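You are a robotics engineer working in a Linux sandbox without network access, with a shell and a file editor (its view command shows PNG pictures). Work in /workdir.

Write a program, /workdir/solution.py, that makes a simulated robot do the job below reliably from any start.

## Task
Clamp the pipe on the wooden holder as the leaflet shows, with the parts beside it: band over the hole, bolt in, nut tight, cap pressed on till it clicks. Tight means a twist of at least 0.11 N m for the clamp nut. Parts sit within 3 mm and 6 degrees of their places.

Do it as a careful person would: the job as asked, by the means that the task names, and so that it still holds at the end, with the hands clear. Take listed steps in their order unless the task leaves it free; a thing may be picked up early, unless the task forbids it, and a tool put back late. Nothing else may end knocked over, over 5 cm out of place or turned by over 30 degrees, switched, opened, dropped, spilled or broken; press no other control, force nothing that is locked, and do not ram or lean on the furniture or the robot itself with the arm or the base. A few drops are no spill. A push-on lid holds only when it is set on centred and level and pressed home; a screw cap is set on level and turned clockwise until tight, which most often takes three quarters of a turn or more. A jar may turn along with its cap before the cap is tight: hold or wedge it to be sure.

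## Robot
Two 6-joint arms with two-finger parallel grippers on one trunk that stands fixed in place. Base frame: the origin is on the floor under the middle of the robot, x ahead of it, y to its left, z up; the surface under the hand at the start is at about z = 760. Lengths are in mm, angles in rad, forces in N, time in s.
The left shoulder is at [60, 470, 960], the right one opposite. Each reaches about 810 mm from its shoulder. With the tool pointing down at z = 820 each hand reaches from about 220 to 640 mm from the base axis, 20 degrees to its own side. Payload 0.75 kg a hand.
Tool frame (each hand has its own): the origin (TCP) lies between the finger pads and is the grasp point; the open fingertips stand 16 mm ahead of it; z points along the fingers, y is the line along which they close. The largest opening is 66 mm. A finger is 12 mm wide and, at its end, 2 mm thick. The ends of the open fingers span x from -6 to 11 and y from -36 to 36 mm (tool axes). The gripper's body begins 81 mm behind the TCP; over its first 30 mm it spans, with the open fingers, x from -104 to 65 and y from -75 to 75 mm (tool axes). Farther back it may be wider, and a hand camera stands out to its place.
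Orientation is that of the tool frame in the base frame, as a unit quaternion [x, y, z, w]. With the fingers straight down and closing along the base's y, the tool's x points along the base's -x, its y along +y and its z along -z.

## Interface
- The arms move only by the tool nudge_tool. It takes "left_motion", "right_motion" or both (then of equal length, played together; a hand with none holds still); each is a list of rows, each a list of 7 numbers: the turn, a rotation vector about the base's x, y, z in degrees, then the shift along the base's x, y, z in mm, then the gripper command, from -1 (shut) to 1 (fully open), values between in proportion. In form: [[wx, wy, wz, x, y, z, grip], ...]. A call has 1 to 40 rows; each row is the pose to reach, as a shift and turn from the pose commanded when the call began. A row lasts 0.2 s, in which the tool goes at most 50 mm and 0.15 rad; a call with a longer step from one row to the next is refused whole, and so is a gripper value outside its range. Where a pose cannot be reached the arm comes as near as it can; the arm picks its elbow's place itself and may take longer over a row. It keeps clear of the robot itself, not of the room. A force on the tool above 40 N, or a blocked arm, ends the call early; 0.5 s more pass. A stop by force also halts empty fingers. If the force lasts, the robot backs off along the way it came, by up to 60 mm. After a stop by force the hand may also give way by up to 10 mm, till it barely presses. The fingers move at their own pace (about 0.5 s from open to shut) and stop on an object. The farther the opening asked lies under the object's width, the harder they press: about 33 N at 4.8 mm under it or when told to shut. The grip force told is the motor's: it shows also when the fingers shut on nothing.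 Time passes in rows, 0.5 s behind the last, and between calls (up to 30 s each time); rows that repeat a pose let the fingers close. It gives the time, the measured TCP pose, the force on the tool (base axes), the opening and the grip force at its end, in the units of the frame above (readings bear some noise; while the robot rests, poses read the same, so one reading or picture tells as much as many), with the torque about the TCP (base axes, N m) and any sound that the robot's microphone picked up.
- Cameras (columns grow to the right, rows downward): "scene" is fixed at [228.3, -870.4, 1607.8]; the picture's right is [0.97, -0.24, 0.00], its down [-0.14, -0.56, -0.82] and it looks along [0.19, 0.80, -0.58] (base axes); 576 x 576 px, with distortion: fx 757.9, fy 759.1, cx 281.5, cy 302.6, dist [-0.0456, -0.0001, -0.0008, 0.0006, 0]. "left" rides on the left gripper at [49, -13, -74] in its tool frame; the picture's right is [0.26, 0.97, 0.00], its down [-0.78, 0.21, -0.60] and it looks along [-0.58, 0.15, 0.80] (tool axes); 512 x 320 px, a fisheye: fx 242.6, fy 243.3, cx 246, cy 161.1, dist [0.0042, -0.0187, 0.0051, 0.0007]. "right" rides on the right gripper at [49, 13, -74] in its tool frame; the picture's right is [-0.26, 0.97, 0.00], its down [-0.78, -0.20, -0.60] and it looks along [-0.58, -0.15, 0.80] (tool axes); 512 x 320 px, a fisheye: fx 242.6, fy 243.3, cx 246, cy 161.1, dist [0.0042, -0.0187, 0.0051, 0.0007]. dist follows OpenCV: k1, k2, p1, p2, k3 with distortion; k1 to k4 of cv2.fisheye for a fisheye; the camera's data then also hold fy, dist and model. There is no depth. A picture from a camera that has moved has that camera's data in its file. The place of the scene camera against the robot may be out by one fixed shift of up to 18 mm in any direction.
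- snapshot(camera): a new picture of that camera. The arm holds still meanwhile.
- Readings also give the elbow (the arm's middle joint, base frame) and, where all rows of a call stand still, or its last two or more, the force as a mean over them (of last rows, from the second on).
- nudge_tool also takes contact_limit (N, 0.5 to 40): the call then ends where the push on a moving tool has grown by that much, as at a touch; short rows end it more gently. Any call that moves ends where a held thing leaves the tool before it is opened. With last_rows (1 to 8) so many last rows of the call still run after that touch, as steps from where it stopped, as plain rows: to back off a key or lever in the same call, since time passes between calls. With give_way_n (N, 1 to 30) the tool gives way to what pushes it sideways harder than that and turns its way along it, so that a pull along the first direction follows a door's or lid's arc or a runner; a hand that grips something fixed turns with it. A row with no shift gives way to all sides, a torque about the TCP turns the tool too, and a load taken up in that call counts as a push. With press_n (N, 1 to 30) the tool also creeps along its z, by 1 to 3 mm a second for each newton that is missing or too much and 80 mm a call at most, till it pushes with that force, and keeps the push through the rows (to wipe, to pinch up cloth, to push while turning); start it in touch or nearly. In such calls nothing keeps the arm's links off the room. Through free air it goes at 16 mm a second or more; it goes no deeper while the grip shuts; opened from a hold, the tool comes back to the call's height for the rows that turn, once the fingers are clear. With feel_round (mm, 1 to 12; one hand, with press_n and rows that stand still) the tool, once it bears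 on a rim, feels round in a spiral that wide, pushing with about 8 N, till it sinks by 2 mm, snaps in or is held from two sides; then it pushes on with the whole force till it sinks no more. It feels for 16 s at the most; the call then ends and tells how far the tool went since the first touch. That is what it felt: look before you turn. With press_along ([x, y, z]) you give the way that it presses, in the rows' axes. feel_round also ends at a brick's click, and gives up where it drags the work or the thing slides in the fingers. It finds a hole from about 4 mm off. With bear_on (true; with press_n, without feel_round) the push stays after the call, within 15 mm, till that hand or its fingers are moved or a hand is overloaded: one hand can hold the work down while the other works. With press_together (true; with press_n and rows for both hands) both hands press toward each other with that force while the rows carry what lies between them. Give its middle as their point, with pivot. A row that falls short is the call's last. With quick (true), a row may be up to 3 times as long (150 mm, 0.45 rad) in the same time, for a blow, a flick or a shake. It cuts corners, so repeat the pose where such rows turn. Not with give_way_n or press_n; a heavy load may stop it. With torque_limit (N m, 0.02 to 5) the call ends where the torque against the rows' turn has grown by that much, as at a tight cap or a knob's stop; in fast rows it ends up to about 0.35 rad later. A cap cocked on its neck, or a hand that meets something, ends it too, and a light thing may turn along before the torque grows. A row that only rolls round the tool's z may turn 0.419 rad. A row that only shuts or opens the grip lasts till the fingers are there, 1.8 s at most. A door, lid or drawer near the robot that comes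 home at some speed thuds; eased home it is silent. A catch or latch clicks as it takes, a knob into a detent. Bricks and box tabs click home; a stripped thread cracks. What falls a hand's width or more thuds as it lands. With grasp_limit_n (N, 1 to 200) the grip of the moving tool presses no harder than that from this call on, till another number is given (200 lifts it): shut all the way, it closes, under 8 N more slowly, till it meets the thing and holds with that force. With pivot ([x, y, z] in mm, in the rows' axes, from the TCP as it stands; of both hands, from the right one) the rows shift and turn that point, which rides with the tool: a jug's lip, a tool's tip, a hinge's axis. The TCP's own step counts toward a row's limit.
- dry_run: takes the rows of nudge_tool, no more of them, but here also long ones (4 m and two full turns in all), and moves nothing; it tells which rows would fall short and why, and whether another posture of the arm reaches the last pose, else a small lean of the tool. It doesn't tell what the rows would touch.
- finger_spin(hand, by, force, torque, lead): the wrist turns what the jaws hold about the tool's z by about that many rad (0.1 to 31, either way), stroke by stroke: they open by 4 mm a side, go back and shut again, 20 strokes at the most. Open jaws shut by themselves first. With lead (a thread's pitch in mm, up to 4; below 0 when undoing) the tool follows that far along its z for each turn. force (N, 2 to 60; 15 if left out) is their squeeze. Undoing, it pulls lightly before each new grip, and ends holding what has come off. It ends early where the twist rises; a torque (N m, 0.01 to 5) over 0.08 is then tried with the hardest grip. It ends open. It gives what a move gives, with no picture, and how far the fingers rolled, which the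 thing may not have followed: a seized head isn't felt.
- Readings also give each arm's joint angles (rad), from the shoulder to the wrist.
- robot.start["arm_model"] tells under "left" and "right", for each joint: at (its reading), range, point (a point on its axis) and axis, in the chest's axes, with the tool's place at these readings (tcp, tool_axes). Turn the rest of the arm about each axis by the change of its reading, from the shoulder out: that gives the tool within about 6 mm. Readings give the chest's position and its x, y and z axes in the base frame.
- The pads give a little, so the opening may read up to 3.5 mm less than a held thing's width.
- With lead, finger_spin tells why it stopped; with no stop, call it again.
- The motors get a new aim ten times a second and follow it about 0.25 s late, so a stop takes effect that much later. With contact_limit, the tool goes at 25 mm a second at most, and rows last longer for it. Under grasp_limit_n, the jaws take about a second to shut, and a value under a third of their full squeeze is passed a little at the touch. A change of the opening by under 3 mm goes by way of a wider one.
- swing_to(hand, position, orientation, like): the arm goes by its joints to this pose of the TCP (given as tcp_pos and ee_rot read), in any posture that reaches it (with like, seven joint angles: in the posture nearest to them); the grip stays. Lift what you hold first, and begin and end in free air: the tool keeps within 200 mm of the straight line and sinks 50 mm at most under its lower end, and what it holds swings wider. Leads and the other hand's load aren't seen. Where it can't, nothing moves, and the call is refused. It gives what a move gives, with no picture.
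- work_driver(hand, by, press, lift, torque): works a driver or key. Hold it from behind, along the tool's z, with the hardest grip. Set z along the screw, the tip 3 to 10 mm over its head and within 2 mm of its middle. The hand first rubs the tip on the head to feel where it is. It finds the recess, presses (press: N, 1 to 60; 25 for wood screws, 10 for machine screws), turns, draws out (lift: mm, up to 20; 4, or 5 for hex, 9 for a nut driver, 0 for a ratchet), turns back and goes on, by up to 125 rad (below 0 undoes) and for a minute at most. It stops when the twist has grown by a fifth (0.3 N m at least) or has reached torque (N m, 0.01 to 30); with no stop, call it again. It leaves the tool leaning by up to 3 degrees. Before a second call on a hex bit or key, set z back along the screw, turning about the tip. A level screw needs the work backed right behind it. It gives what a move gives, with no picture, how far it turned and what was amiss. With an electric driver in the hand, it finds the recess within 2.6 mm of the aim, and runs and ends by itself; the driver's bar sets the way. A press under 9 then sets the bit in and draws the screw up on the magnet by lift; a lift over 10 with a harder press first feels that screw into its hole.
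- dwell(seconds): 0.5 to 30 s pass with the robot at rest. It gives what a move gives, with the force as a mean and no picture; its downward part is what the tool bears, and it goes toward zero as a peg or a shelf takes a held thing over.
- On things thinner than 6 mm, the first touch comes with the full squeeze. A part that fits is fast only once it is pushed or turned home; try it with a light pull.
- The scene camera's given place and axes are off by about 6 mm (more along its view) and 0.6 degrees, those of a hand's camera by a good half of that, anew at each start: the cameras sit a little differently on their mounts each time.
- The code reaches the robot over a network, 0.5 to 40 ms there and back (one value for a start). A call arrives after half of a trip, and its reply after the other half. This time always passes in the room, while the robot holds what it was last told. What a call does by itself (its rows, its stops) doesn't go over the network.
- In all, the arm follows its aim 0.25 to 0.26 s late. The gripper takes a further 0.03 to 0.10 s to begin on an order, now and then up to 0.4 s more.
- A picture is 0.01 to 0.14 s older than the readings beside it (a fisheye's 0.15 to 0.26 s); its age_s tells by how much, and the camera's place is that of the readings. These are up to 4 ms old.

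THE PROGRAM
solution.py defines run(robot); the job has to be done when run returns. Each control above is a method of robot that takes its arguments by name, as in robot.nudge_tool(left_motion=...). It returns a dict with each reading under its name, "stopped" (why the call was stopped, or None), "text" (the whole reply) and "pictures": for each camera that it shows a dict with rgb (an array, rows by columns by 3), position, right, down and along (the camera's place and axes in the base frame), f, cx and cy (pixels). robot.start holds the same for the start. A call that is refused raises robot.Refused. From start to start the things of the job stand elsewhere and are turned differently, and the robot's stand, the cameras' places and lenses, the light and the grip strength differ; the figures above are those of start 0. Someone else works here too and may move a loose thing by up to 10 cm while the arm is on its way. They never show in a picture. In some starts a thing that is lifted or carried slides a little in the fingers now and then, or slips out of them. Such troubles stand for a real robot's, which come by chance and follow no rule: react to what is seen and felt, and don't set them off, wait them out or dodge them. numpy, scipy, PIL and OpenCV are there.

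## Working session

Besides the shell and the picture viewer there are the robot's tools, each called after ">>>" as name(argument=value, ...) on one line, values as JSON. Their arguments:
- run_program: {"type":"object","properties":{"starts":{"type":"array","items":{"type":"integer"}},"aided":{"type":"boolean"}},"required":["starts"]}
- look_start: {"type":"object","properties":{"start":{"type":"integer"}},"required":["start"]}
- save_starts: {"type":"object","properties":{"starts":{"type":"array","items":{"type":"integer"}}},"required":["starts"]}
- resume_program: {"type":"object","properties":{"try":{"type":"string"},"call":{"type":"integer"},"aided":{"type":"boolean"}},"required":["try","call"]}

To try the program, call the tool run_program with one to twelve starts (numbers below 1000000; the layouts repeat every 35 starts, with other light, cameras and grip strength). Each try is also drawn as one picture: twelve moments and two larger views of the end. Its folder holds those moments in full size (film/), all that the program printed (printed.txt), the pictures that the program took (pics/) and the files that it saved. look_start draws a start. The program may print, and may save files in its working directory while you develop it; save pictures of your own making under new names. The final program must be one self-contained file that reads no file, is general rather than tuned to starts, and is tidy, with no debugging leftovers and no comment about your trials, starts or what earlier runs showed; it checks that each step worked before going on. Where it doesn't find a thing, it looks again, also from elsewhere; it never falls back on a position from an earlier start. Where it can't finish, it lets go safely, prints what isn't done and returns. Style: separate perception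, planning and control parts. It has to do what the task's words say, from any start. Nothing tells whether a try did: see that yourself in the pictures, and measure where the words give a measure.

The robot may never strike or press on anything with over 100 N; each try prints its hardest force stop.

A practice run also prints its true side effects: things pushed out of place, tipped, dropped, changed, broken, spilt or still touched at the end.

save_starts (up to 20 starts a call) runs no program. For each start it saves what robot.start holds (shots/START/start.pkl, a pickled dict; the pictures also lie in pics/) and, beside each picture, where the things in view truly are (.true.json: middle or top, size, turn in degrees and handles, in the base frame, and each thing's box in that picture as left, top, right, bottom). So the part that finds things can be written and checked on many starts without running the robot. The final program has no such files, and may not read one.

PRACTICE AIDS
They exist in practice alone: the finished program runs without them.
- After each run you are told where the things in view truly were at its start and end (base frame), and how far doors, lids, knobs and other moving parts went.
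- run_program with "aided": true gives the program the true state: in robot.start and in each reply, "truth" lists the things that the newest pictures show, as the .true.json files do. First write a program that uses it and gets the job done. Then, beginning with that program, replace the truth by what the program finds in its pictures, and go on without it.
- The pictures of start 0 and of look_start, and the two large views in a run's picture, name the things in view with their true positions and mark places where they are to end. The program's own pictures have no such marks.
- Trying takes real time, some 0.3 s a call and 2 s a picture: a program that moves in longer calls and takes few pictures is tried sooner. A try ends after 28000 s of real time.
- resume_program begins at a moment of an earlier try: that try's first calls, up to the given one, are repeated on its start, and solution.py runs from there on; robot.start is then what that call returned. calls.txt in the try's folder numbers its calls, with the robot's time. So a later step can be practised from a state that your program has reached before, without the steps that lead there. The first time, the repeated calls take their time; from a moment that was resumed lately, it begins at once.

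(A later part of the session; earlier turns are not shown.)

```bash
cd /workdir; cat src/c_models.py src/d_kinematics.py src/e_belief.py src/f_eyes.py
```

```text
# ======================================================================================
# Perception: the shapes of the fingers and of the things of the job
# ======================================================================================

TIP_Z, TIP_X = 16.3, 3.5   # the fingertips' end and their middle, in the tool frame


def finger_edges(gap):
    """The outline of both fingers as the hand's camera sees it, in the tool frame."""
    strokes = []
    for s in (-1, 1):
        def at(x, out, z):
            return x, s * (gap / 2 + out), z
        strokes += [Stroke([at(7.2, 0, TIP_Z), at(-0.2, 0, TIP_Z)], s * -Z, DARK, 1.0),
                    Stroke([at(-1.16, 0, TIP_Z), at(-24.5, 6.3, -50)], s * -X, DARK, 2.5),
                    Stroke([at(8.16, 2.75, TIP_Z), at(15.65, 17.84, -20)], s * X, DARK, 2.0)]
    return strokes


def finger_pieces(gap):
    """The corners of the convex pieces of both fingers, in the tool frame."""
    blade = [(8.2, 0, TIP_Z), (8.2, 2.8, TIP_Z), (-1.2, 0, TIP_Z), (-1.2, 2.8, TIP_Z),
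             (-28, 7.2, -60), (20, 6, -40), (19.8, 26.2, -40), (-10, 30, -60)]
    knuckle = [(12 + 13 * np.cos(a), out, -52 + 13 * np.sin(a))
               for a in np.arange(8) * np.pi / 4 for out in (6, 36)]
    root = [(x, out, z) for x, z in ((-27, -58), (18, -58), (18, -80), (-27, -80))
            for out in (7, 45)]
    return [np.add(corners, (0, gap / 2, 0)) * (1, side, 1)
            for side in (-1, 1) for corners in (blade, knuckle, root)]


def hand_solids(gap):
    """A hand as it stands in the other camera's way."""
    body = [((-32, 66), (-34, 34), (-115, -66)), ((-32, 32), (-75, 75), (-115, -78)),
            ((-104, 38), (-38, 38), (-235, -81))]
    return [Hull(corners) for corners in finger_pieces(gap)] + [box(*b, weight=0) for b in body]


def mask_fingers(picture, mount, gap):
    """Marks the pixels that the fingers cover as unusable."""
    covered = np.zeros_like(picture.usable)
    for corners in finger_pieces(gap):
        points = np.vstack([(s * corners[:, None] + (1 - s) * corners).reshape(-1, 3)
                            for s in (0.25, 0.5)])
        pixels = picture.project(apply(inverse(mount), points))
        cv2.fillConvexPoly(covered, cv2.convexHull(np.round(pixels).astype(np.int32)), 1)
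    disc = cv2.getStructuringElement(cv2.MORPH_ELLIPSE, (7, 7))
    picture.usable[cv2.dilate(covered, disc) > 0] = 0


# The holder's frame lies on the table under the hole: y runs along the pipe toward its fixed
# end, x away from the robot. The band's frame is the same, but lies on the pipe's axis.
TABLE_Z = 760.0
PIPE_Z, PIPE_END, PIPE_R, BLOCK_Z = 50.0, -79.2, 13.35, 37.0
ALONG_Y = spin(X, -np.pi / 2)
ON_PIPE = pose((0, 0, PIPE_Z))


def circle(x, y, z, radius, n=8):
    a = np.linspace(0, 2 * np.pi, n + 1)
    return np.c_[x + radius * np.cos(a), y + radius * np.sin(a), z + 0 * a]


def mark_on_pipe(radius, n):
    points = circle(0, 0, 0, radius, n)
    points[:, 2] = PIPE_Z + np.sqrt(13.75 ** 2 - points[:, 0] ** 2)
    return points


HOLDER = [
    Cylinder(13.6, PIPE_END, 70, ON_PIPE @ ALONG_Y, PALE, rims=(True, False)),
    Cylinder(13.6, 88, 120, ON_PIPE @ ALONG_Y, PALE, rims=(False, False)),
    Cylinder(13.6, 70, 150, ON_PIPE @ ALONG_Y, weight=0),
    box((-59.9, -20.8), (-28.1, 28.1), (17.5, BLOCK_Z), kind=PALE, step=3),
    box((-62.1, 35.4), (-110.3, 150), (0, 17.5), step=7, weight=0.7),
    box((-28, 28), (70.2, 86.8), (17.5, 36.4), weight=0.7),
    box((-28, 28), (120.2, 136.8), (17.5, 36.4), weight=0.7),
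    Stroke(mark_on_pipe(6.65, 16), Z, PLAIN, 3),
    Stroke(mark_on_pipe(1.75, 8), Z, DARK, 2),
    *(Stroke(circle(x, y, 18.2, 3.4), Z, PALE, 3) for x in (-53.2, 26.9) for y in (-101.4, 142)),
]


LUG_TIP, LUG_HALF, LUG_TOP, SLOT_END = -47.3, 14.6, 7.0, -27.8
BAND_Z, DROOP = 49.3, -5.4   # how the loose band hangs: its height, and its lugs' fall in degrees


def forked_lug(z0, z1, weight):
    style = dict(kind=PALE, step=2.5, weight=weight)
    prong = [(LUG_TIP, -LUG_HALF), (SLOT_END, -LUG_HALF), (SLOT_END, -5.2), (-43.2, -5.2),
             (LUG_TIP, -7.0)]
    return [Prism(prong, z0, z1, skip=(1,), **style),
            Prism([(x, -y) for x, y in prong[::-1]], z0, z1, skip=(2,), **style),
            box((SLOT_END, -14.5), (-LUG_HALF, LUG_HALF), (z0, z1), skip=(1, 3), **style),
            box((SLOT_END, -27), (-5.2, 5.2), (z0, z1), skip=(0, 1, 2), **style)]


BAND = [Cylinder(15.4, -38, 38, ALONG_Y, PALE, 3), *forked_lug(4.9, LUG_TOP, 1.0),
        *forked_lug(-LUG_TOP, -4.9, 0.7)]


def hexagon(across):
    a = np.arange(6) * np.pi / 3
    return across / np.sqrt(3) * np.c_[np.cos(a), np.sin(a)]


# The small parts stand on the origins of their frames.
CAP_R, CAP_H, NUT_H, BOLT_H = 16.5, 27.0, 8.3, 30.0
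CAP = [Cylinder(CAP_R, 0, CAP_H - 2.3, None, PALE, 3), Stroke(circle(0, 0, 0, 13.5, 24), Z, DARK, 3)]
NUT = [Prism(hexagon(14.3), 0, NUT_H, None, PALE, 2), Stroke(circle(0, 0, NUT_H, 4.8, 16), Z, DARK)]
BOLT = [Cylinder(10, 2.5, 5, None, PALE, 2.5, sides=False),
        box((-4.8, 4.8), (-4.8, 4.8), (5, 10), weight=0),
        Cylinder(4.7, 10, BOLT_H, None, PALE, 2, rims=(False, True))]
SOCKET = [Cylinder(9.5, 0, 63, None, PLAIN, 4, 0.6, rims=(True, False)),
          Stroke(circle(0, 0, 64, 9.3, 20), Z, PALE, 2.5)]

PAGE = pose((-72, 0, 2)) @ spin(Y, 30 * DEG) @ pose(rot=np.array([-Y, Z, -X]).T)
LEAFLET = [Stroke(apply(PAGE, [(x, y, 0) for x, y in corners]), PAGE[:3, 2], kind, 12, weight)
           for corners, kind, weight in (
               ([(-151, 0), (151, 0), (151, 212), (-151, 212), (-151, 0)], PALE, 1.0),
               ([(-140, 88), (140, 88)], PLAIN, 0.5))]
LEAFLET.append(Hull([(x, y, z) for x, z in ((-70, 0), (76, 0), (35, 184)) for y in (-150, 150)]))

SHAPES = {'holder': HOLDER, 'leaflet': LEAFLET, 'band': BAND, 'bolt': BOLT, 'nut': NUT, 'cap': CAP,
          'socket': SOCKET}
LOOSE = ('band', 'cap', 'socket', 'bolt', 'nut')

# The ways in which each part rests on the table, the usual one first, each with the number of
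# directions that it takes to try them all.
RESTS = {
    'band': [(pose((0, 0, 15.3)) @ spin(Y, -11 * DEG), 12)],
    'bolt': [(np.eye(4), 1), (pose((-12, 0, 10.6)) @ spin(Y, 101.4 * DEG), 12)],
    'nut': [(np.eye(4), 1)],
    'cap': [(np.eye(4), 1), (pose((-CAP_H / 2, 0, CAP_R)) @ spin(Y, np.pi / 2), 12),
            (pose(CAP_H * Z) @ spin(Y, np.pi), 1)],
    'socket': [(np.eye(4), 1)],
}


def resting_poses(name, x, y, ways=slice(None)):
    return [pose((x, y, TABLE_Z)) @ spin(Z, 2 * np.pi * k / count) @ rest
            for rest, count in RESTS[name][ways] for k in range(count)]


def sliding(at, shift, degrees):
    """The covariance of a thing that rests on a level surface, in its own axes."""
    return carried(pose(rot=at[:3, :3].T), spread((shift, shift, 0.2), np.array([0.25, 0.25, degrees])))

# ======================================================================================
# Geometry of the arms
# ======================================================================================

SIDES = ('left', 'right')
SHOULDERS = {'left': np.array([60.0, 470, 960]), 'right': np.array([60.0, -470, 960])}
UPPER_ARM, FOREARM, HAND = np.array([59.55, 0, 300]), 300.0, 199.7
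STRAIGHTEST = 0.42   # the elbow is never told to go straighter
JOINT_LOW = np.array([-2.9, -1.7, 0.53, -2.2, 0.15, -2.95])
JOINT_HIGH = np.array([2.9, 1.195, 2.75, 2.2, 2.1, 2.95])
DOWN = np.diag([-1.0, 1.0, -1.0])


def other_side(side):
    return SIDES[1 - SIDES.index(side)]


def joints_of(side, reply):
    """The six joint angles of a reply, signed alike for both arms."""
    q = np.array(reply[side + '_joint angles'], float)[[0, 1, 3, 4, 5, 6]]
    return q * (-1, 1, 1, -1, 1, -1) if side == 'left' else q


def chain(side, q):
    """The tool's pose, the joints' places, and each joint's motion as (shift, turn) columns."""
    at, rot, places, axes = SHOULDERS[side], np.eye(3), [], []
    for angle, axis, link in zip(q, (Z, Y, Y, Z, Y, Z),
                                 (0 * Z, UPPER_ARM, FOREARM * Z, 0 * Z, 0 * Z, HAND * Z)):
        places.append(at)
        axes.append(rot @ axis)
        rot = rot @ turn(axis * angle)
        at = at + rot @ link
    return pose(at, rot), np.array(places), np.hstack([np.cross(places, axes), axes]).T


def forward(side, q):
    return chain(side, q)[0]


def solve(side, tools):
    """Joint angles for one tool pose or a stack of them; beyond reach, the nearest."""
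    tools = np.asarray(tools)
    rot = tools[..., :3, :3]
    x, y, z = np.moveaxis(tools[..., :3, 3] - HAND * rot[..., 2] - SHOULDERS[side], -1, 0)
    waist, out = np.arctan2(y, x), np.hypot(x, y)
    upper, skewed = np.linalg.norm(UPPER_ARM), np.arctan2(UPPER_ARM[0], UPPER_ARM[2])
    bend = np.arccos(np.clip((out ** 2 + z ** 2 - upper ** 2 - FOREARM ** 2)
                             / (2 * upper * FOREARM), -1, np.cos(STRAIGHTEST - skewed)))
    lean = np.arctan2(out, z) - np.arctan2(FOREARM * np.sin(bend), upper + FOREARM * np.cos(bend))
    c, s, cw, sw = np.cos(lean + bend), np.sin(lean + bend), np.cos(waist), np.sin(waist)
    forearm = np.array([[cw * c, sw * c, -s], [-sw, cw, 0 * c], [cw * s, sw * s, c]])
    m = np.moveaxis(forearm, (0, 1), (-2, -1)) @ rot
    return np.stack([waist, lean - skewed, bend + skewed, np.arctan2(m[..., 1, 2], m[..., 0, 2]),
                     np.arccos(np.clip(m[..., 2, 2], -1, 1)),
                     np.arctan2(m[..., 2, 1], -m[..., 2, 0])], -1)


def joint_room(q):
    """How far the nearest joint is from the end of its useful range; below 0 out of reach."""
    return np.minimum(q - JOINT_LOW, JOINT_HIGH - q).min(-1)

# ======================================================================================
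# Perception: one Kalman filter for the arms' hidden errors and the places of the things
# ======================================================================================

JOINT_OFFSETS = np.diag([20, 22, 25, 45, 30, 60.0]) ** 2 * 1e-6
WOBBLE = spread(0.9, 0.3)   # what joint offsets leave unexplained; it changes with the posture
MOUNT_ERROR = spread(2.8, 0.35)
FIT_ERROR = spread(0.15, 0.15)


class Belief:
    """A tree of frames: each tool hangs on its arm, and cameras and things on any frame."""

    def __init__(self):
        self.slots, self.parents, self.values, self.joints = {}, {}, {}, {}
        self.cov, self.known = np.zeros((0, 0)), set()

    def add_arm(self, side, q, mount):
        self.joints[side] = q
        self.put(side + ' arm', None, np.zeros(6), JOINT_OFFSETS)
        self.put(side, side + ' arm', np.eye(4), WOBBLE)
        self.put(side + ' camera', side, mount, MOUNT_ERROR)

    def put(self, name, parent, value, cov):
        """Sets a frame anew, forgetting all that was known of it."""
        if name not in self.slots:
            self.slots[name] = slice(len(self.cov), len(self.cov) + 6)
            self.cov = np.pad(self.cov, (0, 6))
        slot = self.slots[name]
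        self.known.add(name)
        self.parents[name], self.values[name] = parent, value
        self.cov[slot], self.cov[:, slot] = 0, 0
        self.cov[slot, slot] = cov

    def loosen(self, name, cov):
        self.cov[self.slots[name], self.slots[name]] += cov

    def drop(self, name):
        """Nothing is known of this thing's place any more."""
        self.known.discard(name)

    def reframe(self, name, change):
        """Moves a thing's own frame within the thing."""
        rate, slot = np.eye(len(self.cov)), self.slots[name]
        rate[slot, slot] = adjoint(inverse(change))
        self.cov = rate @ self.cov @ rate.T
        self.values[name] = self.values[name] @ change

    def moved(self, side, q):
        way = np.linalg.norm(q - self.joints[side])
        self.joints[side] = q
        kept, slot = np.exp(-way / 1.2 - min(way, 0.02)), self.slots[side]
        self.values[side] = twist_pose(kept * twist_of(self.values[side]))
        self.cov[slot] *= kept
        self.cov[:, slot] *= kept
        self.loosen(side, (1 - kept ** 2) * WOBBLE)

    def _trace(self, name):
        """A frame's pose in the base frame, and how it moves with the filter's state."""
        if name is None:
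            return np.eye(4), np.zeros((6, len(self.cov)))
        at, rate = self._trace(self.parents[name])
        if name.endswith(' arm'):
            side = name.split()[0]
            at, _, rate[:, self.slots[name]] = chain(side, self.joints[side] + self.values[name])
        else:
            at = at @ self.values[name]
            rate[:, self.slots[name]] = adjoint(at)
        return at, rate

    def _relation(self, frame, name):
        (a, rate_a), (b, rate_b) = self._trace(frame), self._trace(name)
        return inverse(a) @ b, adjoint(inverse(b)) @ (rate_b - rate_a)

    def at(self, name, frame=None):
        return self._relation(frame, name)[0]

    def doubt(self, name, frame=None):
        """The covariance of a thing's pose against a frame, in the thing's own axes."""
        rate = self._relation(frame, name)[1]
        return rate @ self.cov @ rate.T

    def hang(self, name, parent):
        """From now on the thing moves with this parent."""
        at, rate = self._relation(parent, name)
        change = np.eye(len(self.cov))
        change[self.slots[name]] = rate
        self.cov = change @ self.cov @ change.T
        self.parents[name], self.values[name] = parent, at

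    def learn(self, frame, name, at, info, pull=np.zeros(6)):
        """Takes in that the thing was found at this pose in the frame, with this information."""
        before, step = dict(self.values), np.zeros(len(self.cov))
        for _ in range(3):
            expected, rate = self._relation(frame, name)
            shared = self.cov @ rate.T
            gain = shared @ np.linalg.inv(np.eye(6) + info @ (rate @ shared + FIT_ERROR))
            step = gain @ (pull + info @ (twist_of(inverse(expected) @ at) + rate @ step))
            for key, slot in self.slots.items():
                self.values[key] = before[key] + step[slot] if key.endswith(' arm') \
                    else before[key] @ twist_pose(step[slot])
        self.cov -= gain @ info @ shared.T
        self.cov = (self.cov + self.cov.T) / 2

    def joints_for(self, side, tools):
        """The joint readings at which the tool truly stands at these poses."""
        return solve(side, np.asarray(tools) @ inverse(self.values[side])) \
            - self.values[side + ' arm']

    def tool_at(self, side, q):
        return forward(side, q + self.values[side + ' arm']) @ self.values[side]

# ======================================================================================
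# Perception: looking at things with the hands' cameras
# ======================================================================================


class Eyes:
    """Takes pictures and brings what they show into the belief."""

    def __init__(self, robot, belief, arms):
        self.robot, self.belief, self.arms = robot, belief, arms

    def picture(self, side, data=None):
        """A picture of a hand's camera; open fingers in it show how the camera is mounted."""
        data = data or self.robot.snapshot(camera=side)['pictures'][side]
        picture, camera, gap = Picture(data), side + ' camera', self.arms[side].gap
        picture.side, picture.camera = side, camera
        if gap > 20 and not self.arms[side].holding:
            fit = locate(picture, finger_edges(gap), self.belief.at(side, camera),
                         self.belief.doubt(side, camera) + spread(0.3, 0.1), tries=600, keep=1)
            if fit.support > 0.5:
                self.belief.learn(camera, side, fit.at, 0.3 * fit.info, 0.3 * fit.pull)
        picture._maps.clear()
        mask_fingers(picture, self.belief.at(camera, side), gap)
        picture.joints = self.belief.joints[side]
        return picture

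    def in_the_way(self, picture, name):
        """(pose, solids) of all that may hide a thing, in the camera's frame."""
        belief, hand = self.belief, other_side(picture.side)
        return [(belief.at(other, picture.camera), solids) for other, solids in
                [*SHAPES.items(), (hand, hand_solids(self.arms[hand].gap))]
                if other != name and other in belief.known]

    def fit(self, picture, name):
        at = self.belief.at(name, picture.camera)
        return locate(picture, SHAPES[name], at, 1.5 * self.belief.doubt(name, picture.camera) + FIT_ERROR,
                      [(inverse(at) @ place, solids) for place, solids in self.in_the_way(picture, name)],
                      tries=1000, keep=2)

    def see(self, picture, name, least=0.25):
        """Looks for a thing where it is believed to be; tells whether it was there."""
        fit = self.fit(picture, name)
        seen = fit.support > least and fit.count >= 20
        if seen:
            self.belief.learn(picture.camera, name, fit.at, fit.info, fit.pull)
        return seen

    def look(self, side, *names, least=0.25):
        """Takes a picture and tells which of the things it shows where they should be."""
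        picture = self.picture(side)
        return [name for name in names if self.see(picture, name, least)]

    def discover(self, picture, name, guesses, cov, least):
        """The pose of a large thing near one of many guesses, or None; all in the base frame."""
        camera = self.belief.at(picture.camera)
        guesses = [at for at in inverse(camera) @ guesses
                   if picture.shows(picture.project(apply(at, BULK[name][:, :3]))).mean() > 0.2]
        fits = best_fits(picture, SHAPES[name], guesses, cov, self.in_the_way(picture, name), 3)
        return camera @ fits[0].at if fits and fits[0].support > least and fits[0].count > 45 else None

    def stand(self, picture, name, at, cov):
        """Takes in a thing that was newly found standing at a pose."""
        self.belief.put(name, None, at, cov)
        self.see(picture, name)

    def find_holder(self, picture):
        guesses = [pose((x, y, TABLE_Z)) for x in range(420, 601, 60) for y in range(-60, 321, 60)]
        at = self.discover(picture, 'holder', guesses, spread((22, 22, 6), (2, 2, 5)), 0.36)
        if at is not None:
            self.stand(picture, 'holder', upright(at), spread((100, 100, 0.3), (0.01, 0.01, 10)))

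    def find_leaflet(self, picture):
        guesses = [self.belief.at('holder') @ pose((x, y, 0)) @ spin(Z, yaw * DEG)
                   for x in (130, 180) for y in range(-80, 161, 60) for yaw in (-16, 0, 16)]
        at = self.discover(picture, 'leaflet', guesses, spread((16, 20, 3), (1, 1, 5)), 0.38)
        if at is not None:
            self.stand(picture, 'leaflet', upright(at), spread((15, 15, 0.3), (0.1, 0.1, 3)))

    def on_table(self, name, at, shift, degrees):
        """A part rests on the table at about this pose."""
        self.belief.put(name, 'holder', self.belief.at(None, 'holder') @ at, sliding(at, shift, degrees))

    def find_flats(self, picture):
        """Finds how the nut is turned, whatever was thought of that before."""
        at = self.belief.at('nut', picture.camera)
        cov = 1.5 * self.belief.doubt('nut', picture.camera)
        cov[5], cov[:, 5] = 0, 0
        guesses = [at @ spin(Z, angle * DEG) for angle in (-30, -15, 0, 15)]
        fit = best_fits(picture, NUT, guesses, cov + spread(0.3, (0, 0, 6)),
                        self.in_the_way(picture, 'nut'), 4)[0]
        self.belief.reframe('nut', spin(Z, yaw_of(inverse(at) @ fit.at)))
        self.belief.loosen('nut', spread(0, (0, 0, 4)))

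    def band_on_pipe(self, y, roll, doubt_y, doubt_roll):
        """The band hangs on the pipe, along which it slides and round which it rolls."""
        self.belief.put('band', 'holder', pose((0, y, BAND_Z)) @ spin(Y, roll * DEG),
                        spread((0.15, doubt_y, 0.15), (0.2, doubt_roll, 0.3)))

    def bolt_in_slot(self, x, turn_of_bolt):
        """The bolt stands on the block, with its neck in the band's slot."""
        at = pose((x, 0, BLOCK_Z + 1 - BAND_Z)) @ turn_of_bolt
        self.belief.put('bolt', 'band', at, carried(inverse(turn_of_bolt), spread((1, 0.3, 0.3), (0.7, 1, 1))))

    def nut_on_bolt(self, height, yaw):
        """The nut is on the bolt's thread, at this height and turn against the holder."""
        bolt = self.belief.at('bolt', 'holder')
        at = pose((height - bolt[2, 3]) * Z) @ spin(Z, yaw - yaw_of(bolt))
        self.belief.put('nut', 'bolt', at, spread((0.3, 0.3, 0.7), (0.5, 0.5, 4)))

    def find_band_on_pipe(self, picture):
        guesses = [self.belief.at('holder') @ pose((0, y, BAND_Z)) @ spin(Y, roll * DEG)
                   for y in range(-84, 33, 12) for roll in (DROOP, -32)]
        at = self.discover(picture, 'band', guesses, spread((1, 5, 1), (0.7, 4, 0.7)), 0.29)
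        if at is None:
            return False
        at = self.belief.at(None, 'holder') @ at
        self.band_on_pipe(at[1, 3], roll_of(at), 2, 2)
        return self.see(picture, 'band')


def upright(at):
    return pose((*at[:2, 3], TABLE_Z), turn(Z * yaw_of(at)))


def roll_of(band):
    """By how many degrees the band's lugs are raised."""
    return np.arctan2(band[0, 2], band[2, 2]) / DEG


NECK_TURNS = np.arange(-45, 45, 2.0) * DEG


def neck_scores(picture, at):
    """How well each turn of the square neck suits the outline seen on the bolt's head."""
    eye = inverse(at)[:3, 3]
    step = 1.2 * np.linalg.norm(eye) / picture.focal[0]
    shifts = np.array([(x, y, 5) for x in np.linspace(-0.6, 0.6, 5) for y in np.linspace(-0.6, 0.6, 5)])
    scores = []
    for angle in NECK_TURNS:
        faces = circle(0, 0, 0, 1, 4)[:4] @ turn(Z * angle).T
        faces = faces[faces @ unit(eye) > -0.1]
        normals = np.repeat(faces, 9, 0)
        along = np.tile(np.linspace(-4.3, 4.3, 9), len(faces))[:, None]
        points = shifts[:, None] + 4.8 * normals + along * np.cross(Z, normals)
        outer, inner = (picture.sample(picture.features, picture.project(apply(at, points + s * normals)))
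                        for s in (step, -step))
        change = np.maximum(0.3 * np.linalg.norm(outer - inner, axis=-1) + (outer - inner)[..., 1], 0)
        scores.append(((change / (change + 0.08)).mean(1) - 0.1 * (shifts[:, :2] ** 2).sum(1)).max())
    return np.array(scores)
```

```bash
cd /workdir; cat src/g_search.py src/h_plan.py src/i_grasp.py
```

```text
# ======================================================================================
# Perception: searching the table
# ======================================================================================

PALE_TOPS = {'band': (13, 26), 'cap': (16, 26), 'socket': (9.5, 64), 'bolt': (10, 5),
             'nut': (7.7, 8)}   # the radius and height of what stands out from the wood


class Survey:
    """Pictures of the table, laid onto one grid in which pale things stand out from the wood."""

    CELL = 2.0

    def __init__(self, belief, middle, reach):
        self.belief, self.pictures = belief, []
        self.corner = np.subtract(middle[:2], reach)
        count = np.int32(np.multiply(reach, (2, 2)) / self.CELL)
        self.cells = self.corner + self.CELL * np.moveaxis(np.indices(count), 0, -1)

    def add(self, *pictures):
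        """Adds pictures, and places all of them by what is now known of the arms."""
        self.pictures += pictures
        for picture in self.pictures:
            picture.at = self.belief.tool_at(picture.side, picture.joints) \
                @ self.belief.at(picture.camera, picture.side)

    def open_places(self):
        """Points of the table where a loose part may lie."""
        points = self.cells[6::12, 6::12].reshape(-1, 2)
        points = np.c_[points, np.full(len(points), TABLE_Z + 10)]
        x, y, _ = apply(self.belief.at(None, 'holder'), points).T
        taken = (x > -62) & (x < 60) & (y > -110) & (y < 150)
        if 'leaflet' in self.belief.known:
            x, y, _ = apply(self.belief.at(None, 'leaflet'), points).T
            taken |= (x > -85) & (y > -150)
        return points[~taken]

    def views_of(self, points):
        return sum((self.shown(picture, points, 340)[0] for picture in self.pictures), np.zeros(len(points)))

    @staticmethod
    def shown(picture, points, within=400):
        """Which of these points the picture shows near and steep enough, and at which pixels."""
        local = apply(inverse(picture.at), points)
        pixels, far = picture.project(local), np.linalg.norm(local, axis=-1)
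        steep = picture.at[2, 3] - points[..., 2] > 0.5 * far
        return picture.shows(pixels) & (far < within) & steep, pixels

    def layer(self, picture, height):
        """The picture's greyness on the grid at a height, and where it is shown."""
        points = np.dstack([self.cells, np.full(self.cells.shape[:2], TABLE_Z + height)])
        shown, pixels = self.shown(picture, points)
        return picture.sample(picture.grey, pixels), shown

    def standing_out(self, name):
        """How much each cell looks like the part's middle, over all pictures."""
        radius, height = np.divide(PALE_TOPS[name], (self.CELL, 1))
        size = 2 * int(0.8 * radius) + 1
        disc = cv2.getStructuringElement(cv2.MORPH_ELLIPSE, (size, size))
        ring = np.round(circle(0, 0, 0, 1.25 * radius + 2)[:8, :2]).astype(int)
        total, views = 0.0, 0.7
        for picture in self.pictures:
            grey, shown = self.layer(picture, height)
            shown = cv2.erode(np.uint8(shown), disc)
            soft = cv2.blur(grey, (3, 3))
            around = np.sort([np.roll(soft, step, (0, 1)) for step in ring], 0)
            inside = np.minimum(cv2.filter2D(grey, -1, disc / disc.sum()), 0.09)
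            gain = inside - around[3 if name == 'band' else 5]
            gain = cv2.dilate(np.maximum(gain, 0), np.ones((3, 3), np.uint8))
            total, views = total + shown * gain / (gain + 0.06), views + shown
        return cv2.GaussianBlur(total / views, (0, 0), 1.0)

    def candidates(self, name, shunned, count):
        """The likeliest places of a part, away from other things and from shunned places."""
        belief, score = self.belief, self.standing_out(name)
        taken = [np.c_[apply(belief.at(other), bulk[:, :3])[:, :2], bulk[:, 3]]
                 for other, bulk in BULK.items() if other != name and other in belief.known]
        places = []
        for x, y, radius in np.vstack(taken + [(*p, 8) for p in shunned]):
            self._blank(score, (x, y), radius)
        while len(places) < count and score.max() > max(0.15, 0.55 * places[0][0] if places else 0):
            cell = np.unravel_index(score.argmax(), score.shape)
            places.append((score[cell], self.cells[cell]))
            self._blank(score, self.cells[cell], 2.2 * PALE_TOPS[name][0])
        return places

    def _blank(self, score, place, radius):
        row, col = np.round((place - self.corner) / self.CELL)
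        cv2.circle(score, (int(col), int(row)), int(radius / self.CELL), 0, -1)

    def find(self, name, shunned=(), ways=slice(None), count=3):
        """(worth, pose) of the place and pose that suit the pictures best."""
        belief, best = self.belief, (0.0, None)
        things = [(belief.at(other), SHAPES[other]) for other in SHAPES
                  if other != name and other in belief.known]
        for score, place in self.candidates(name, shunned, count):
            top = np.r_[place, TABLE_Z + PALE_TOPS[name][1]]
            rim = np.vstack([top, circle(*top, 35 if name == 'band' else 16)])
            pictures = sorted((p for p in self.pictures if self.shown(p, top)[0]),
                              key=lambda p: np.linalg.norm(p.at[:3, 3] - top)
                              / self.shown(p, rim)[0].mean() ** 2)[:3]
            if not pictures:
                continue
            first, fits = pictures[0], []
            back = inverse(first.at)
            for way in range(len(RESTS[name]))[ways]:
                guesses = resting_poses(name, *place, slice(way, way + 1))
                cov = sliding(guesses[0], 14 if name == 'band' else 3.5, 13)
                fits += best_fits(first, SHAPES[name], back @ guesses, cov,
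                                  [(back @ at, solids) for at, solids in things])[:len(guesses)]
            for fit in fits:
                at = first.at @ fit.at
                others = [(inverse(at) @ there, solids) for there, solids in things]
                seen = [fit] + [locate(p, SHAPES[name], inverse(p.at) @ at, sliding(at, 2.5, 5), others,
                                       tries=500, keep=1) for p in pictures[1:]]
                support = (sum(f.support * f.count for f in seen) + 0.2 * 30) \
                    / (sum(f.count for f in seen) + 30)
                best = max(best, (support + 0.4 * score, at), key=lambda b: b[0])
        return best

    def bare(self, points):
        """How far places are from anything that is not seen to be bare wood."""
        wood, views = 0.0, 0.01
        for picture in self.pictures:
            grey, shown = self.layer(picture, 0)
            if shown.any():
                wood = wood + shown * (grey < np.percentile(grey[shown], 30) + 0.1)
                views = views + shown
        clear = cv2.medianBlur(np.uint8(wood / views > 0.45), 7)
        room = cv2.distanceTransform(np.pad(clear, 1), cv2.DIST_L2, 3)[1:-1, 1:-1] * self.CELL
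        cells = np.clip(np.round((points - self.corner) / self.CELL), 0, np.subtract(room.shape, 1))
        return room[tuple(cells.astype(int).T)]

# ======================================================================================
# Planning: what is in the way, routes, and places to look from
# ======================================================================================

def balls(radius, *spans):
    """Balls (x, y, z, radius) on a grid; each span is a value or (first, last, count)."""
    grid = np.meshgrid(*(np.linspace(*s) if np.ndim(s) else s for s in spans))
    return np.c_[np.reshape(grid, (3, -1)).T, np.full(grid[0].size, radius)]


BULK = {
    'holder': np.vstack([balls(14, 0, (-66, 150, 16), PIPE_Z),
                         balls(9, (-52, -29, 3), (-20, 20, 4), BLOCK_Z - 9),
                         balls(9, (-54, 27, 6), (-102, 142, 16), 9),
                         balls(11, (-20, 20, 3), (78, 128, 2), 28)]),
    'leaflet': np.vstack([balls(22, x, (-134, 134, 10), z) for x, z in (
        (-52, 8), (-37, 33), (-23, 58), (-8, 83), (6, 108), (21, 134), (38, 168), (-10, 8), (25, 8),
        (58, 8), (50, 60), (45, 115))]),
    'band': np.vstack([balls(16, 0, (-26, 26, 5), 0), balls(8, (-41, -20, 3), (-8, 8, 3), 0)]),
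    'bolt': np.vstack([balls(10, 0, 0, 1), balls(5.5, 0, 0, (12, 25, 3))]),
    'nut': balls(8.3, 0, 0, 1.5),
    'cap': balls(17.5, 0, 0, (4, 12, 2)),
    'socket': balls(10.5, 0, 0, (5, 56, 6)),
}
HAND_BULK = np.vstack([balls(32, 0, (-30, 30, 2), -10), balls(58, (-60, 25, 3), 0, -105),
                       balls(52, 0, (-40, 40, 2), -85), balls(58, 0, 0, -160)])


def hand_boxes(side, gap):
    """The hand as boxes in the tool frame: their middles and half sizes."""
    g, c = gap / 2, -13 if side == 'left' else 13
    spans = [((-32, 32), (-75, 75), (-115, -78)), ((-104, -30), (-32, 32), (-140, -81)),
             ((30, 66), (c - 19, c + 19), (-115, -66)), ((-38, 38), (-38, 38), (-235, -110))]
    for x, (inner, outer), z in (
            ((-4, 10), (0, 6), (7, TIP_Z)), ((-7.5, 12), (0, 11), (-3, 7)), ((-14, 16), (0, 18), (-20, -3)),
            ((-21, 21), (2, 26), (-38, -20)), ((-26, 21), (4, 16), (-54, -38)),
            ((-11, 25), (16, 37), (-54, -38)), ((-28, 26), (5, 44), (-80, -54))):
        spans += [(x, (g + inner, g + outer), z), (x, (-g - outer, -g - inner), z)]
    spans = np.array(spans, float)
    return spans.mean(2), (spans[..., 1] - spans[..., 0]) / 2


def easy_bearing(side, target):
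    """The direction, in degrees, in which an arm looks at a point with least strain."""
    return 0.7 * np.arctan2(*(target - SHOULDERS[side])[1::-1]) / DEG


class Planner:
    """Answers where an arm can go, from the belief."""

    def __init__(self, belief, arms):
        self.belief, self.arms = belief, arms
        self.booked = {side: [] for side in SIDES}   # postures that an arm is about to take

    def obstacles(self, side, ignore=()):
        belief, other = self.belief, other_side(side)
        found = [np.c_[apply(belief.at(name), bulk[:, :3]), bulk[:, 3]]
                 for name, bulk in BULK.items()
                 if name in belief.known and name not in ignore and belief.parents[name] != side]
        for q in [] if 'arm' in ignore else [belief.joints[other], *self.booked[other]]:
            tool, places, _ = chain(other, q)
            limbs = np.vstack([along_line(a, b, 50)[0] for a, b in zip(places[1:3], places[2:4])])
            found += [np.c_[apply(tool, HAND_BULK[:, :3]), HAND_BULK[:, 3]],
                      np.c_[limbs, np.full(len(limbs), 65)]]
        return np.vstack(found)

    def height(self, side, tools, gap):
        """How far the hand is over the table; the fingertips are allowed close to it."""
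        middles, halves = hand_boxes(side, gap)
        up = tools[..., 2, :3]
        heights = tools[..., 2, 3:] + up @ middles.T - np.abs(up) @ halves.T - TABLE_Z
        return np.where(middles[:, 2] < -20, heights, 3.5 * heights + 9).min(-1)

    def room(self, side, tools, gap=None, ignore=()):
        """The least distance of the hand from the table and all things, for each pose."""
        tools, gap = np.reshape(tools, (-1, 4, 4)), self.arms[side].gap if gap is None else gap
        middles, halves = hand_boxes(side, gap)
        least = self.height(side, tools, gap)
        things = self.obstacles(side, ignore)
        for i, tool in enumerate(tools):
            local = (things[:, :3] - tool[:3, 3]) @ tool[:3, :3]
            near = np.abs(local + (20, 0, 105)).max(1) < 190 + things[:, 3]
            if near.any():
                outside = np.maximum(np.abs(local[near, None] - middles) - halves, 0)
                least[i] = min(least[i], (np.sqrt((outside ** 2).sum(2)).min(1) - things[near, 3]).min())
        return least

    def load_room(self, side, tools):
        """The same for what the hand holds."""
        name = self.arms[side].holding
        if not name:
            return np.full(len(tools), np.inf)
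        bulk, things = BULK[name], self.obstacles(side)
        local = apply(self.belief.at(name, side), bulk[:, :3])
        least = []
        for tool in tools:
            points = apply(tool, local)
            apart = np.linalg.norm(points[:, None] - things[:, :3], axis=2) - things[:, 3]
            least.append((np.minimum(apart.min(1), points[:, 2] - TABLE_Z) - bulk[:, 3]).min())
        return np.array(least)

    def _sweep(self, side, a, b):
        way = np.linalg.norm(forward(side, a)[:3, 3] - forward(side, b)[:3, 3])
        n = int(max(way / 28, np.abs(b - a).sum() / 0.14, np.linalg.norm(b[:3] - a[:3]) / 0.06)) + 1
        return list(np.linspace(a, b, n + 1)[1:])

    def route(self, side, goal, margin=22.0):
        """Joint readings that lead to a pose, over the things where the direct way is tight."""
        belief, start = self.belief, self.belief.joints[side]
        end = belief.joints_for(side, goal)
        ends = [belief.at(side), goal]
        best = (-np.inf, None)
        for height, back in ((None, 0), (0, 0), (880, 0), (930, 0), (930, 60), (990, 60), (990, 140)):
            stops = [start, end]
            if height is not None:
                over = [pose((-back, 0, max(35, height - t[2, 3]))) @ t for t in ends]
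                stops[1:1] = np.clip(belief.joints_for(side, over), JOINT_LOW, JOINT_HIGH)
            path = sum((self._sweep(side, a, b) for a, b in zip(stops, stops[1:])), [])
            tools = np.array(ends + [belief.tool_at(side, q) for q in path])
            room = np.minimum(self.room(side, tools), self.load_room(side, tools))
            wanted = np.min([np.full(len(tools), margin)] + [
                room[i] - 2 + 0.2 * np.linalg.norm(tools[:, :3, 3] - tools[i, :3, 3], axis=1)
                for i in (0, 1)], 0)
            tips = (tools @ (0, 0, TIP_Z, 1))[:, :3]
            floor = np.min([np.full(len(tools), TABLE_Z + 85)] + [
                tips[i, 2] - 12 + 0.6 * np.linalg.norm(tips[:, :2] - tips[i, :2], axis=1) for i in (0, 1)], 0)
            spare = min((room - wanted).min(), 0.3 * (tips[:, 2] - floor).min())
            if spare >= 0:
                return path
            best = max(best, (spare, path), key=lambda option: option[0])
        return best[1]

    def view(self, side, target, distance, bearing, dip, stiffness=1.0, over=30.0):
        """A pose from which the camera sees a point, as near the wanted way as can be."""
        belief, rng = self.belief, np.random.default_rng(1)
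        off = rng.standard_normal((500, 4)) * rng.uniform(0.1, 1, (500, 1)) * (45, 20, 18, 0.6)
        off[:, 3] = np.abs(off[:, 3])
        dips = np.clip(dip + off[:, 1], 10, 88)
        rot = Rotation.from_euler('ZYX', np.c_[bearing + off[:, 0], dips, off[:, 2]], True).as_matrix()
        cameras = np.tile(np.eye(4), (len(off), 1, 1))
        cameras[:, :3, :3] = rot @ np.array([Y, Z, X]).T
        cameras[:, :3, 3] = target - rot[..., 0] * distance * (1 + off[:, 3:])
        tools = cameras @ belief.at(side, side + ' camera')
        cost = ((off / (40 / stiffness, 20 / stiffness, 25, 0.25)) ** 2).sum(1)
        q = belief.joints_for(side, tools)
        cost[(joint_room(q) < 0.02) | (np.abs(q[:, 3]) > 1.7) | (tools[:, 2, 3] < TABLE_Z + over)] = np.inf
        other = other_side(side)
        in_way = hand_solids(self.arms[other].gap)
        for i in np.argsort(cost)[:np.isfinite(cost).sum()]:
            spot, eye = apply(belief.at(None, other), [target, cameras[i, :3, 3]])
            if self.room(side, tools[i])[0] > 25 \
                    and not any(solid.hides(spot[None], eye, 0)[0] for solid in in_way):
                return tools[i]
        return None

# ======================================================================================
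# Planning: how each part is held, and which arm does the work
# ======================================================================================

BOLT_X = SLOT_END - 5.2            # the bolt's axis when it is home in the slots
BOLT_Z = BLOCK_Z + 1               # where its head stands on the block
NUT_SEAT = PIPE_Z + LUG_TOP
CAP_DEPTH = 18.6                   # how far the cap goes over the pipe
DETOUR = 3.0                       # what setting a part down on the way is held to cost


class Grasp:
    """The tool's pose in a part's frame, given by the point of the pads that meets a spot."""

    def __init__(self, spot, rot, pad, width, cost, works=True):
        self.at, self.cost, self.works = pose(spot - rot @ pad, rot), cost, works
        self.width, self.opening = width, width + 14


def band_grasps():
    for end, lean, roll, flip in itertools.product((-1, 1), (0, 12, 24, 34), (-11, -3, 6), (-1, 1)):
        rot = turn(-Y * roll * DEG) @ turn(-X * end * lean * DEG) @ turn(Z * flip * np.pi / 2) @ DOWN
        yield Grasp(Y * end * 23, rot, (1.5, 0, 10.5), 31.5,
                    ((lean - 20) / 25) ** 2 + ((roll + 8) / 16) ** 2 + 0.5 * (flip != end))
    for lean in (20, 32, 42):
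        yield Grasp(X * -23, turn(-Y * lean * DEG) @ DOWN, (2, 0, 11), 29.2, 6, works=False)


def bolt_grasps():
    for yaw, lean in itertools.product((0, 22, 45, 68), (0, 7, 14, 21)):
        rot = turn(Z * yaw * DEG) @ turn(-Y * lean * DEG) @ DOWN
        yield Grasp(Z * (22 + lean / 12), rot, (2.5, 0, TIP_Z), 8.7, (lean / 9) ** 2 + 0.3 * (yaw > 0))
    for lean in (50, 60):
        yield Grasp(Z * 18, turn(-Y * lean * DEG) @ DOWN, (2.5, 0, TIP_Z - 3), 8.7, 5, works=False)


def nut_grasps():
    for lean in (0, 4, 8, 12, 22, 32):
        yield Grasp(Z * 5, turn(-Y * lean * DEG) @ DOWN, (0.3 + lean / 12, 0, TIP_Z - 3.2), 14.0,
                    (lean / 5) ** 2 if lean < 20 else 4, works=lean < 20)
    for askew, lean in itertools.product((-20, 20), (0, 12)):
        yield Grasp(Z * 5, turn(Z * askew * DEG) @ turn(-Y * lean * DEG) @ DOWN,
                    (1.5 + lean / 12, 0, TIP_Z - 3.2), 15.0, 5, works=False)


def cap_grasps():
    for lean in (-140, -105, -90, -70, -50, -40, -30, -22, 0, 22, 30, 38, 50, 70, 90, 105):
        yield Grasp(Z * (17 if abs(lean) < 60 else 15), turn(Y * lean * DEG) @ DOWN, (1.5, 0, 8), 33.0,
                    min(((abs(lean) - 25) / 20) ** 2, 2.5), works=abs(lean) < 120)


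def turns(count):
    return np.array([spin(Z, 2 * np.pi * k / count) for k in range(count)])


GRASPS = {'band': list(band_grasps()), 'bolt': list(bolt_grasps()), 'nut': list(nut_grasps()),
          'cap': list(cap_grasps())}
ALIKE = {'band': turns(1), 'bolt': turns(4), 'nut': turns(6), 'cap': turns(24)}
ALIKE_AT_WORK = dict(ALIKE, nut=turns(24))
NOSE = 13   # by how many degrees a mouth is tipped down to be hooked over the pipe's end
MOUTHS = {'band': pose(38 * Y), 'cap': spin(X, -np.pi / 2)}   # each with its y out of the part


def on_pipe(name, depth, rise=0.0, nose=0.0):
    """A part with its mouth so far over the pipe's end, raised, and tipped down."""
    return pose((0, PIPE_END + depth, PIPE_Z + rise)) @ spin(X, -nose * DEG) @ inverse(MOUTHS[name])


WORK = {   # where each part goes on the holder, from the start of its way to its place
    'band': [on_pipe('band', -12, 2, NOSE), pose((0, -60, PIPE_Z)), ON_PIPE],
    'bolt': [pose(p) for p in ((-64, -40, 45), (-45, -40, 41), (-40, 28, 42), (BOLT_X, 0, BOLT_Z))],
    'nut': [pose((BOLT_X, 0, z)) for z in (BOLT_Z + BOLT_H + 8, NUT_SEAT)],
    'cap': [on_pipe('cap', -12, 2, NOSE), on_pipe('cap', CAP_DEPTH)],
}


class Chooser:
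    """Chooses arms, grasps, and places on the table where a part can be taken anew."""

    def __init__(self, belief, planner):
        self.belief, self.planner = belief, planner
        self.bare = None   # tells how far places are from anything but bare table

    def strain(self, side, tools):
        """How awkward poses are for an arm: stretched, twisted, or out of reach."""
        q = solve(side, tools)
        cost = (np.maximum(0, 1.0 - q[..., 2]) / 0.3) ** 2 + (q[..., 3] / 1.2) ** 2 \
            + ((q[..., 5] - 0.5 * q[..., 0]) / 2.2) ** 2 + (np.maximum(0, 0.5 - q[..., 4]) / 0.2) ** 2
        beyond = np.maximum(0, -joint_room(q))
        return np.where(beyond > 0.08, np.inf, cost + 150 * beyond)

    def best_turn(self, side, name, grasp, places, alike, ignore):
        """The (cost, turn) of the part that suits the arm best at all of these places."""
        tools = np.asarray(places)[None] @ alike[:, None] @ grasp.at
        costs = self.strain(side, tools).max(1)
        costs[self.planner.height(side, tools, grasp.opening).min(1) < 1.5] = np.inf
        best = (np.inf, None)
        for i in np.argsort(costs):
            if costs[i] >= best[0]:
                break
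            room = self.planner.room(side, tools[i], grasp.opening, (name, 'arm', *ignore)).min()
            if room > -2.5:
                crowding = (max(0, 14 - room) / 7) ** 2 + 3 * max(0, 2 - room)
                best = min(best, (costs[i] + crowding, alike[i]), key=lambda b: b[0])
        return best

    def at_work(self, side, name, grasp):
        if not grasp.works:
            return np.inf, None
        ignore = ('band', 'bolt', 'holder') if name in ('bolt', 'nut') else ()
        return self.best_turn(side, name, grasp, self.belief.at('holder') @ WORK[name],
                              ALIKE_AT_WORK[name], ignore)

    def at_rest(self, side, name, grasp, at):
        return self.best_turn(side, name, grasp, [at, pose(30 * Z) @ at], ALIKE[name], ())

    def free_spots(self, name):
        """Places on bare table with room all round, and what their crowding costs."""
        holder = self.belief.at('holder')[:3, 3]
        spots = holder + [(x, y, 0) for x in range(-180, 121, 30) for y in range(-360, 151, 30)]
        things = self.planner.obstacles('left', (name, 'arm'))
        things = things[things[:, 2] < TABLE_Z + 70]
        size = np.linalg.norm(BULK[name][:, :2], axis=1).max() + 8
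        room = (np.linalg.norm(spots[:, None, :2] - things[:, :2], axis=2) - things[:, 3]).min(1) - size
        free = (room > 20) & (self.bare(spots[:, :2]) > size)
        return spots[free, :2], (np.maximum(0, 60 - room[free]) / 25) ** 2

    def rough_costs(self, side, name, grasp, spots):
        """The strain of a hold for each resting pose on each spot, whatever may be near."""
        tools = np.array(resting_poses(name, 0, 0))[:, None] @ ALIKE[name] @ grasp.at
        costs = np.full((len(tools), len(spots)), np.inf)
        for way, alike in np.argwhere(self.planner.height(side, tools, grasp.opening) > 1.5):
            placed = np.tile(tools[way, alike], (len(spots), 1, 1))
            placed[:, :2, 3] += spots
            costs[way] = np.minimum(costs[way], self.strain(side, placed))
        return costs.T.ravel()

    def as_held(self, side, name, width):
        at = self.belief.at(side, name)
        return Grasp(at[:3, 3], at[:3, :3], np.zeros(3), width, 0)

    def free_place(self, side, name, width):
        """A pose on bare table at which a hand can set down the part that it holds, or None."""
        grasp, (spots, crowding) = self.as_held(side, name, width), self.free_spots(name)
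        poses = [at for spot in spots for at in resting_poses(name, *spot)]
        if not poses:
            return None
        unusual = [4 * (way > 0) for way, (_, count) in enumerate(RESTS[name]) for _ in range(count)]
        costs = self.rough_costs(side, name, grasp, spots) + np.add.outer(crowding, unusual).ravel()
        for i in np.argsort(costs)[:40]:
            cost, alike = self.at_rest(side, name, grasp, poses[i])
            if np.isfinite(cost):
                return poses[i] @ alike
        return None

    def plan(self, name, direct=False):
        """(side, grasp, turn, stop); stop is a pose to set the part down at first, or None."""
        holds = [(side, name, grasp) for side in SIDES for grasp in GRASPS[name]]
        takes = [self.at_rest(*hold, self.belief.at(name)) for hold in holds]
        own = np.array([hold[2].cost for hold in holds])
        first = np.array([cost for cost, _ in takes]) + 0.3 * own
        last = np.array([self.at_work(*hold)[0] for hold in holds]) + 0.7 * own
        best, stop = (first + last).argmin(), None
        total = first[best] + last[best]
        if not direct and not total < first.min() + last.min() + DETOUR:
            total, best, stop = self.detour(holds, first, last, own)
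        if np.isfinite(total):
            return holds[best][0], holds[best][2], takes[best][1], stop

    def detour(self, holds, first, last, own):
        """The cheapest chain of holds with up to two stops; its links are checked as needed."""
        name = holds[0][1]
        spots, crowding = self.free_spots(name)
        poses = [at for spot in spots for at in resting_poses(name, *spot)]
        if not poses:
            return (first + last).min(), (first + last).argmin(), None
        costs = np.array([self.rough_costs(*hold, spots) for hold in holds])
        extra, checked = DETOUR + np.repeat(crowding, len(poses) // len(spots)), {}
        for _ in range(200):
            to_go, chains = last, [[] for _ in holds]
            for _ in range(2):
                taking = costs + (to_go + 0.3 * own)[:, None]
                taker = taking.argmin(0)
                laying = 0.6 * costs + taking.min(0) + extra
                chains = [[(hold, at), (taker[at], at)] + chains[taker[at]]
                          if laying[hold, at] < to_go[hold] else chains[hold]
                          for hold, at in enumerate(laying.argmin(1))]
                to_go = np.minimum(to_go, laying.min(1))
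            best = (first + to_go).argmin()
            unchecked = [link for link in chains[best] if link not in checked]
            if not unchecked:
                links = chains[best][:1]
                return first[best] + to_go[best], best, next((poses[k[1]] @ checked[k] for k in links), None)
            for hold, at in unchecked:
                costs[hold, at], checked[hold, at] = self.at_rest(*holds[hold], poses[at])
        return (first + last).min(), (first + last).argmin(), None
```

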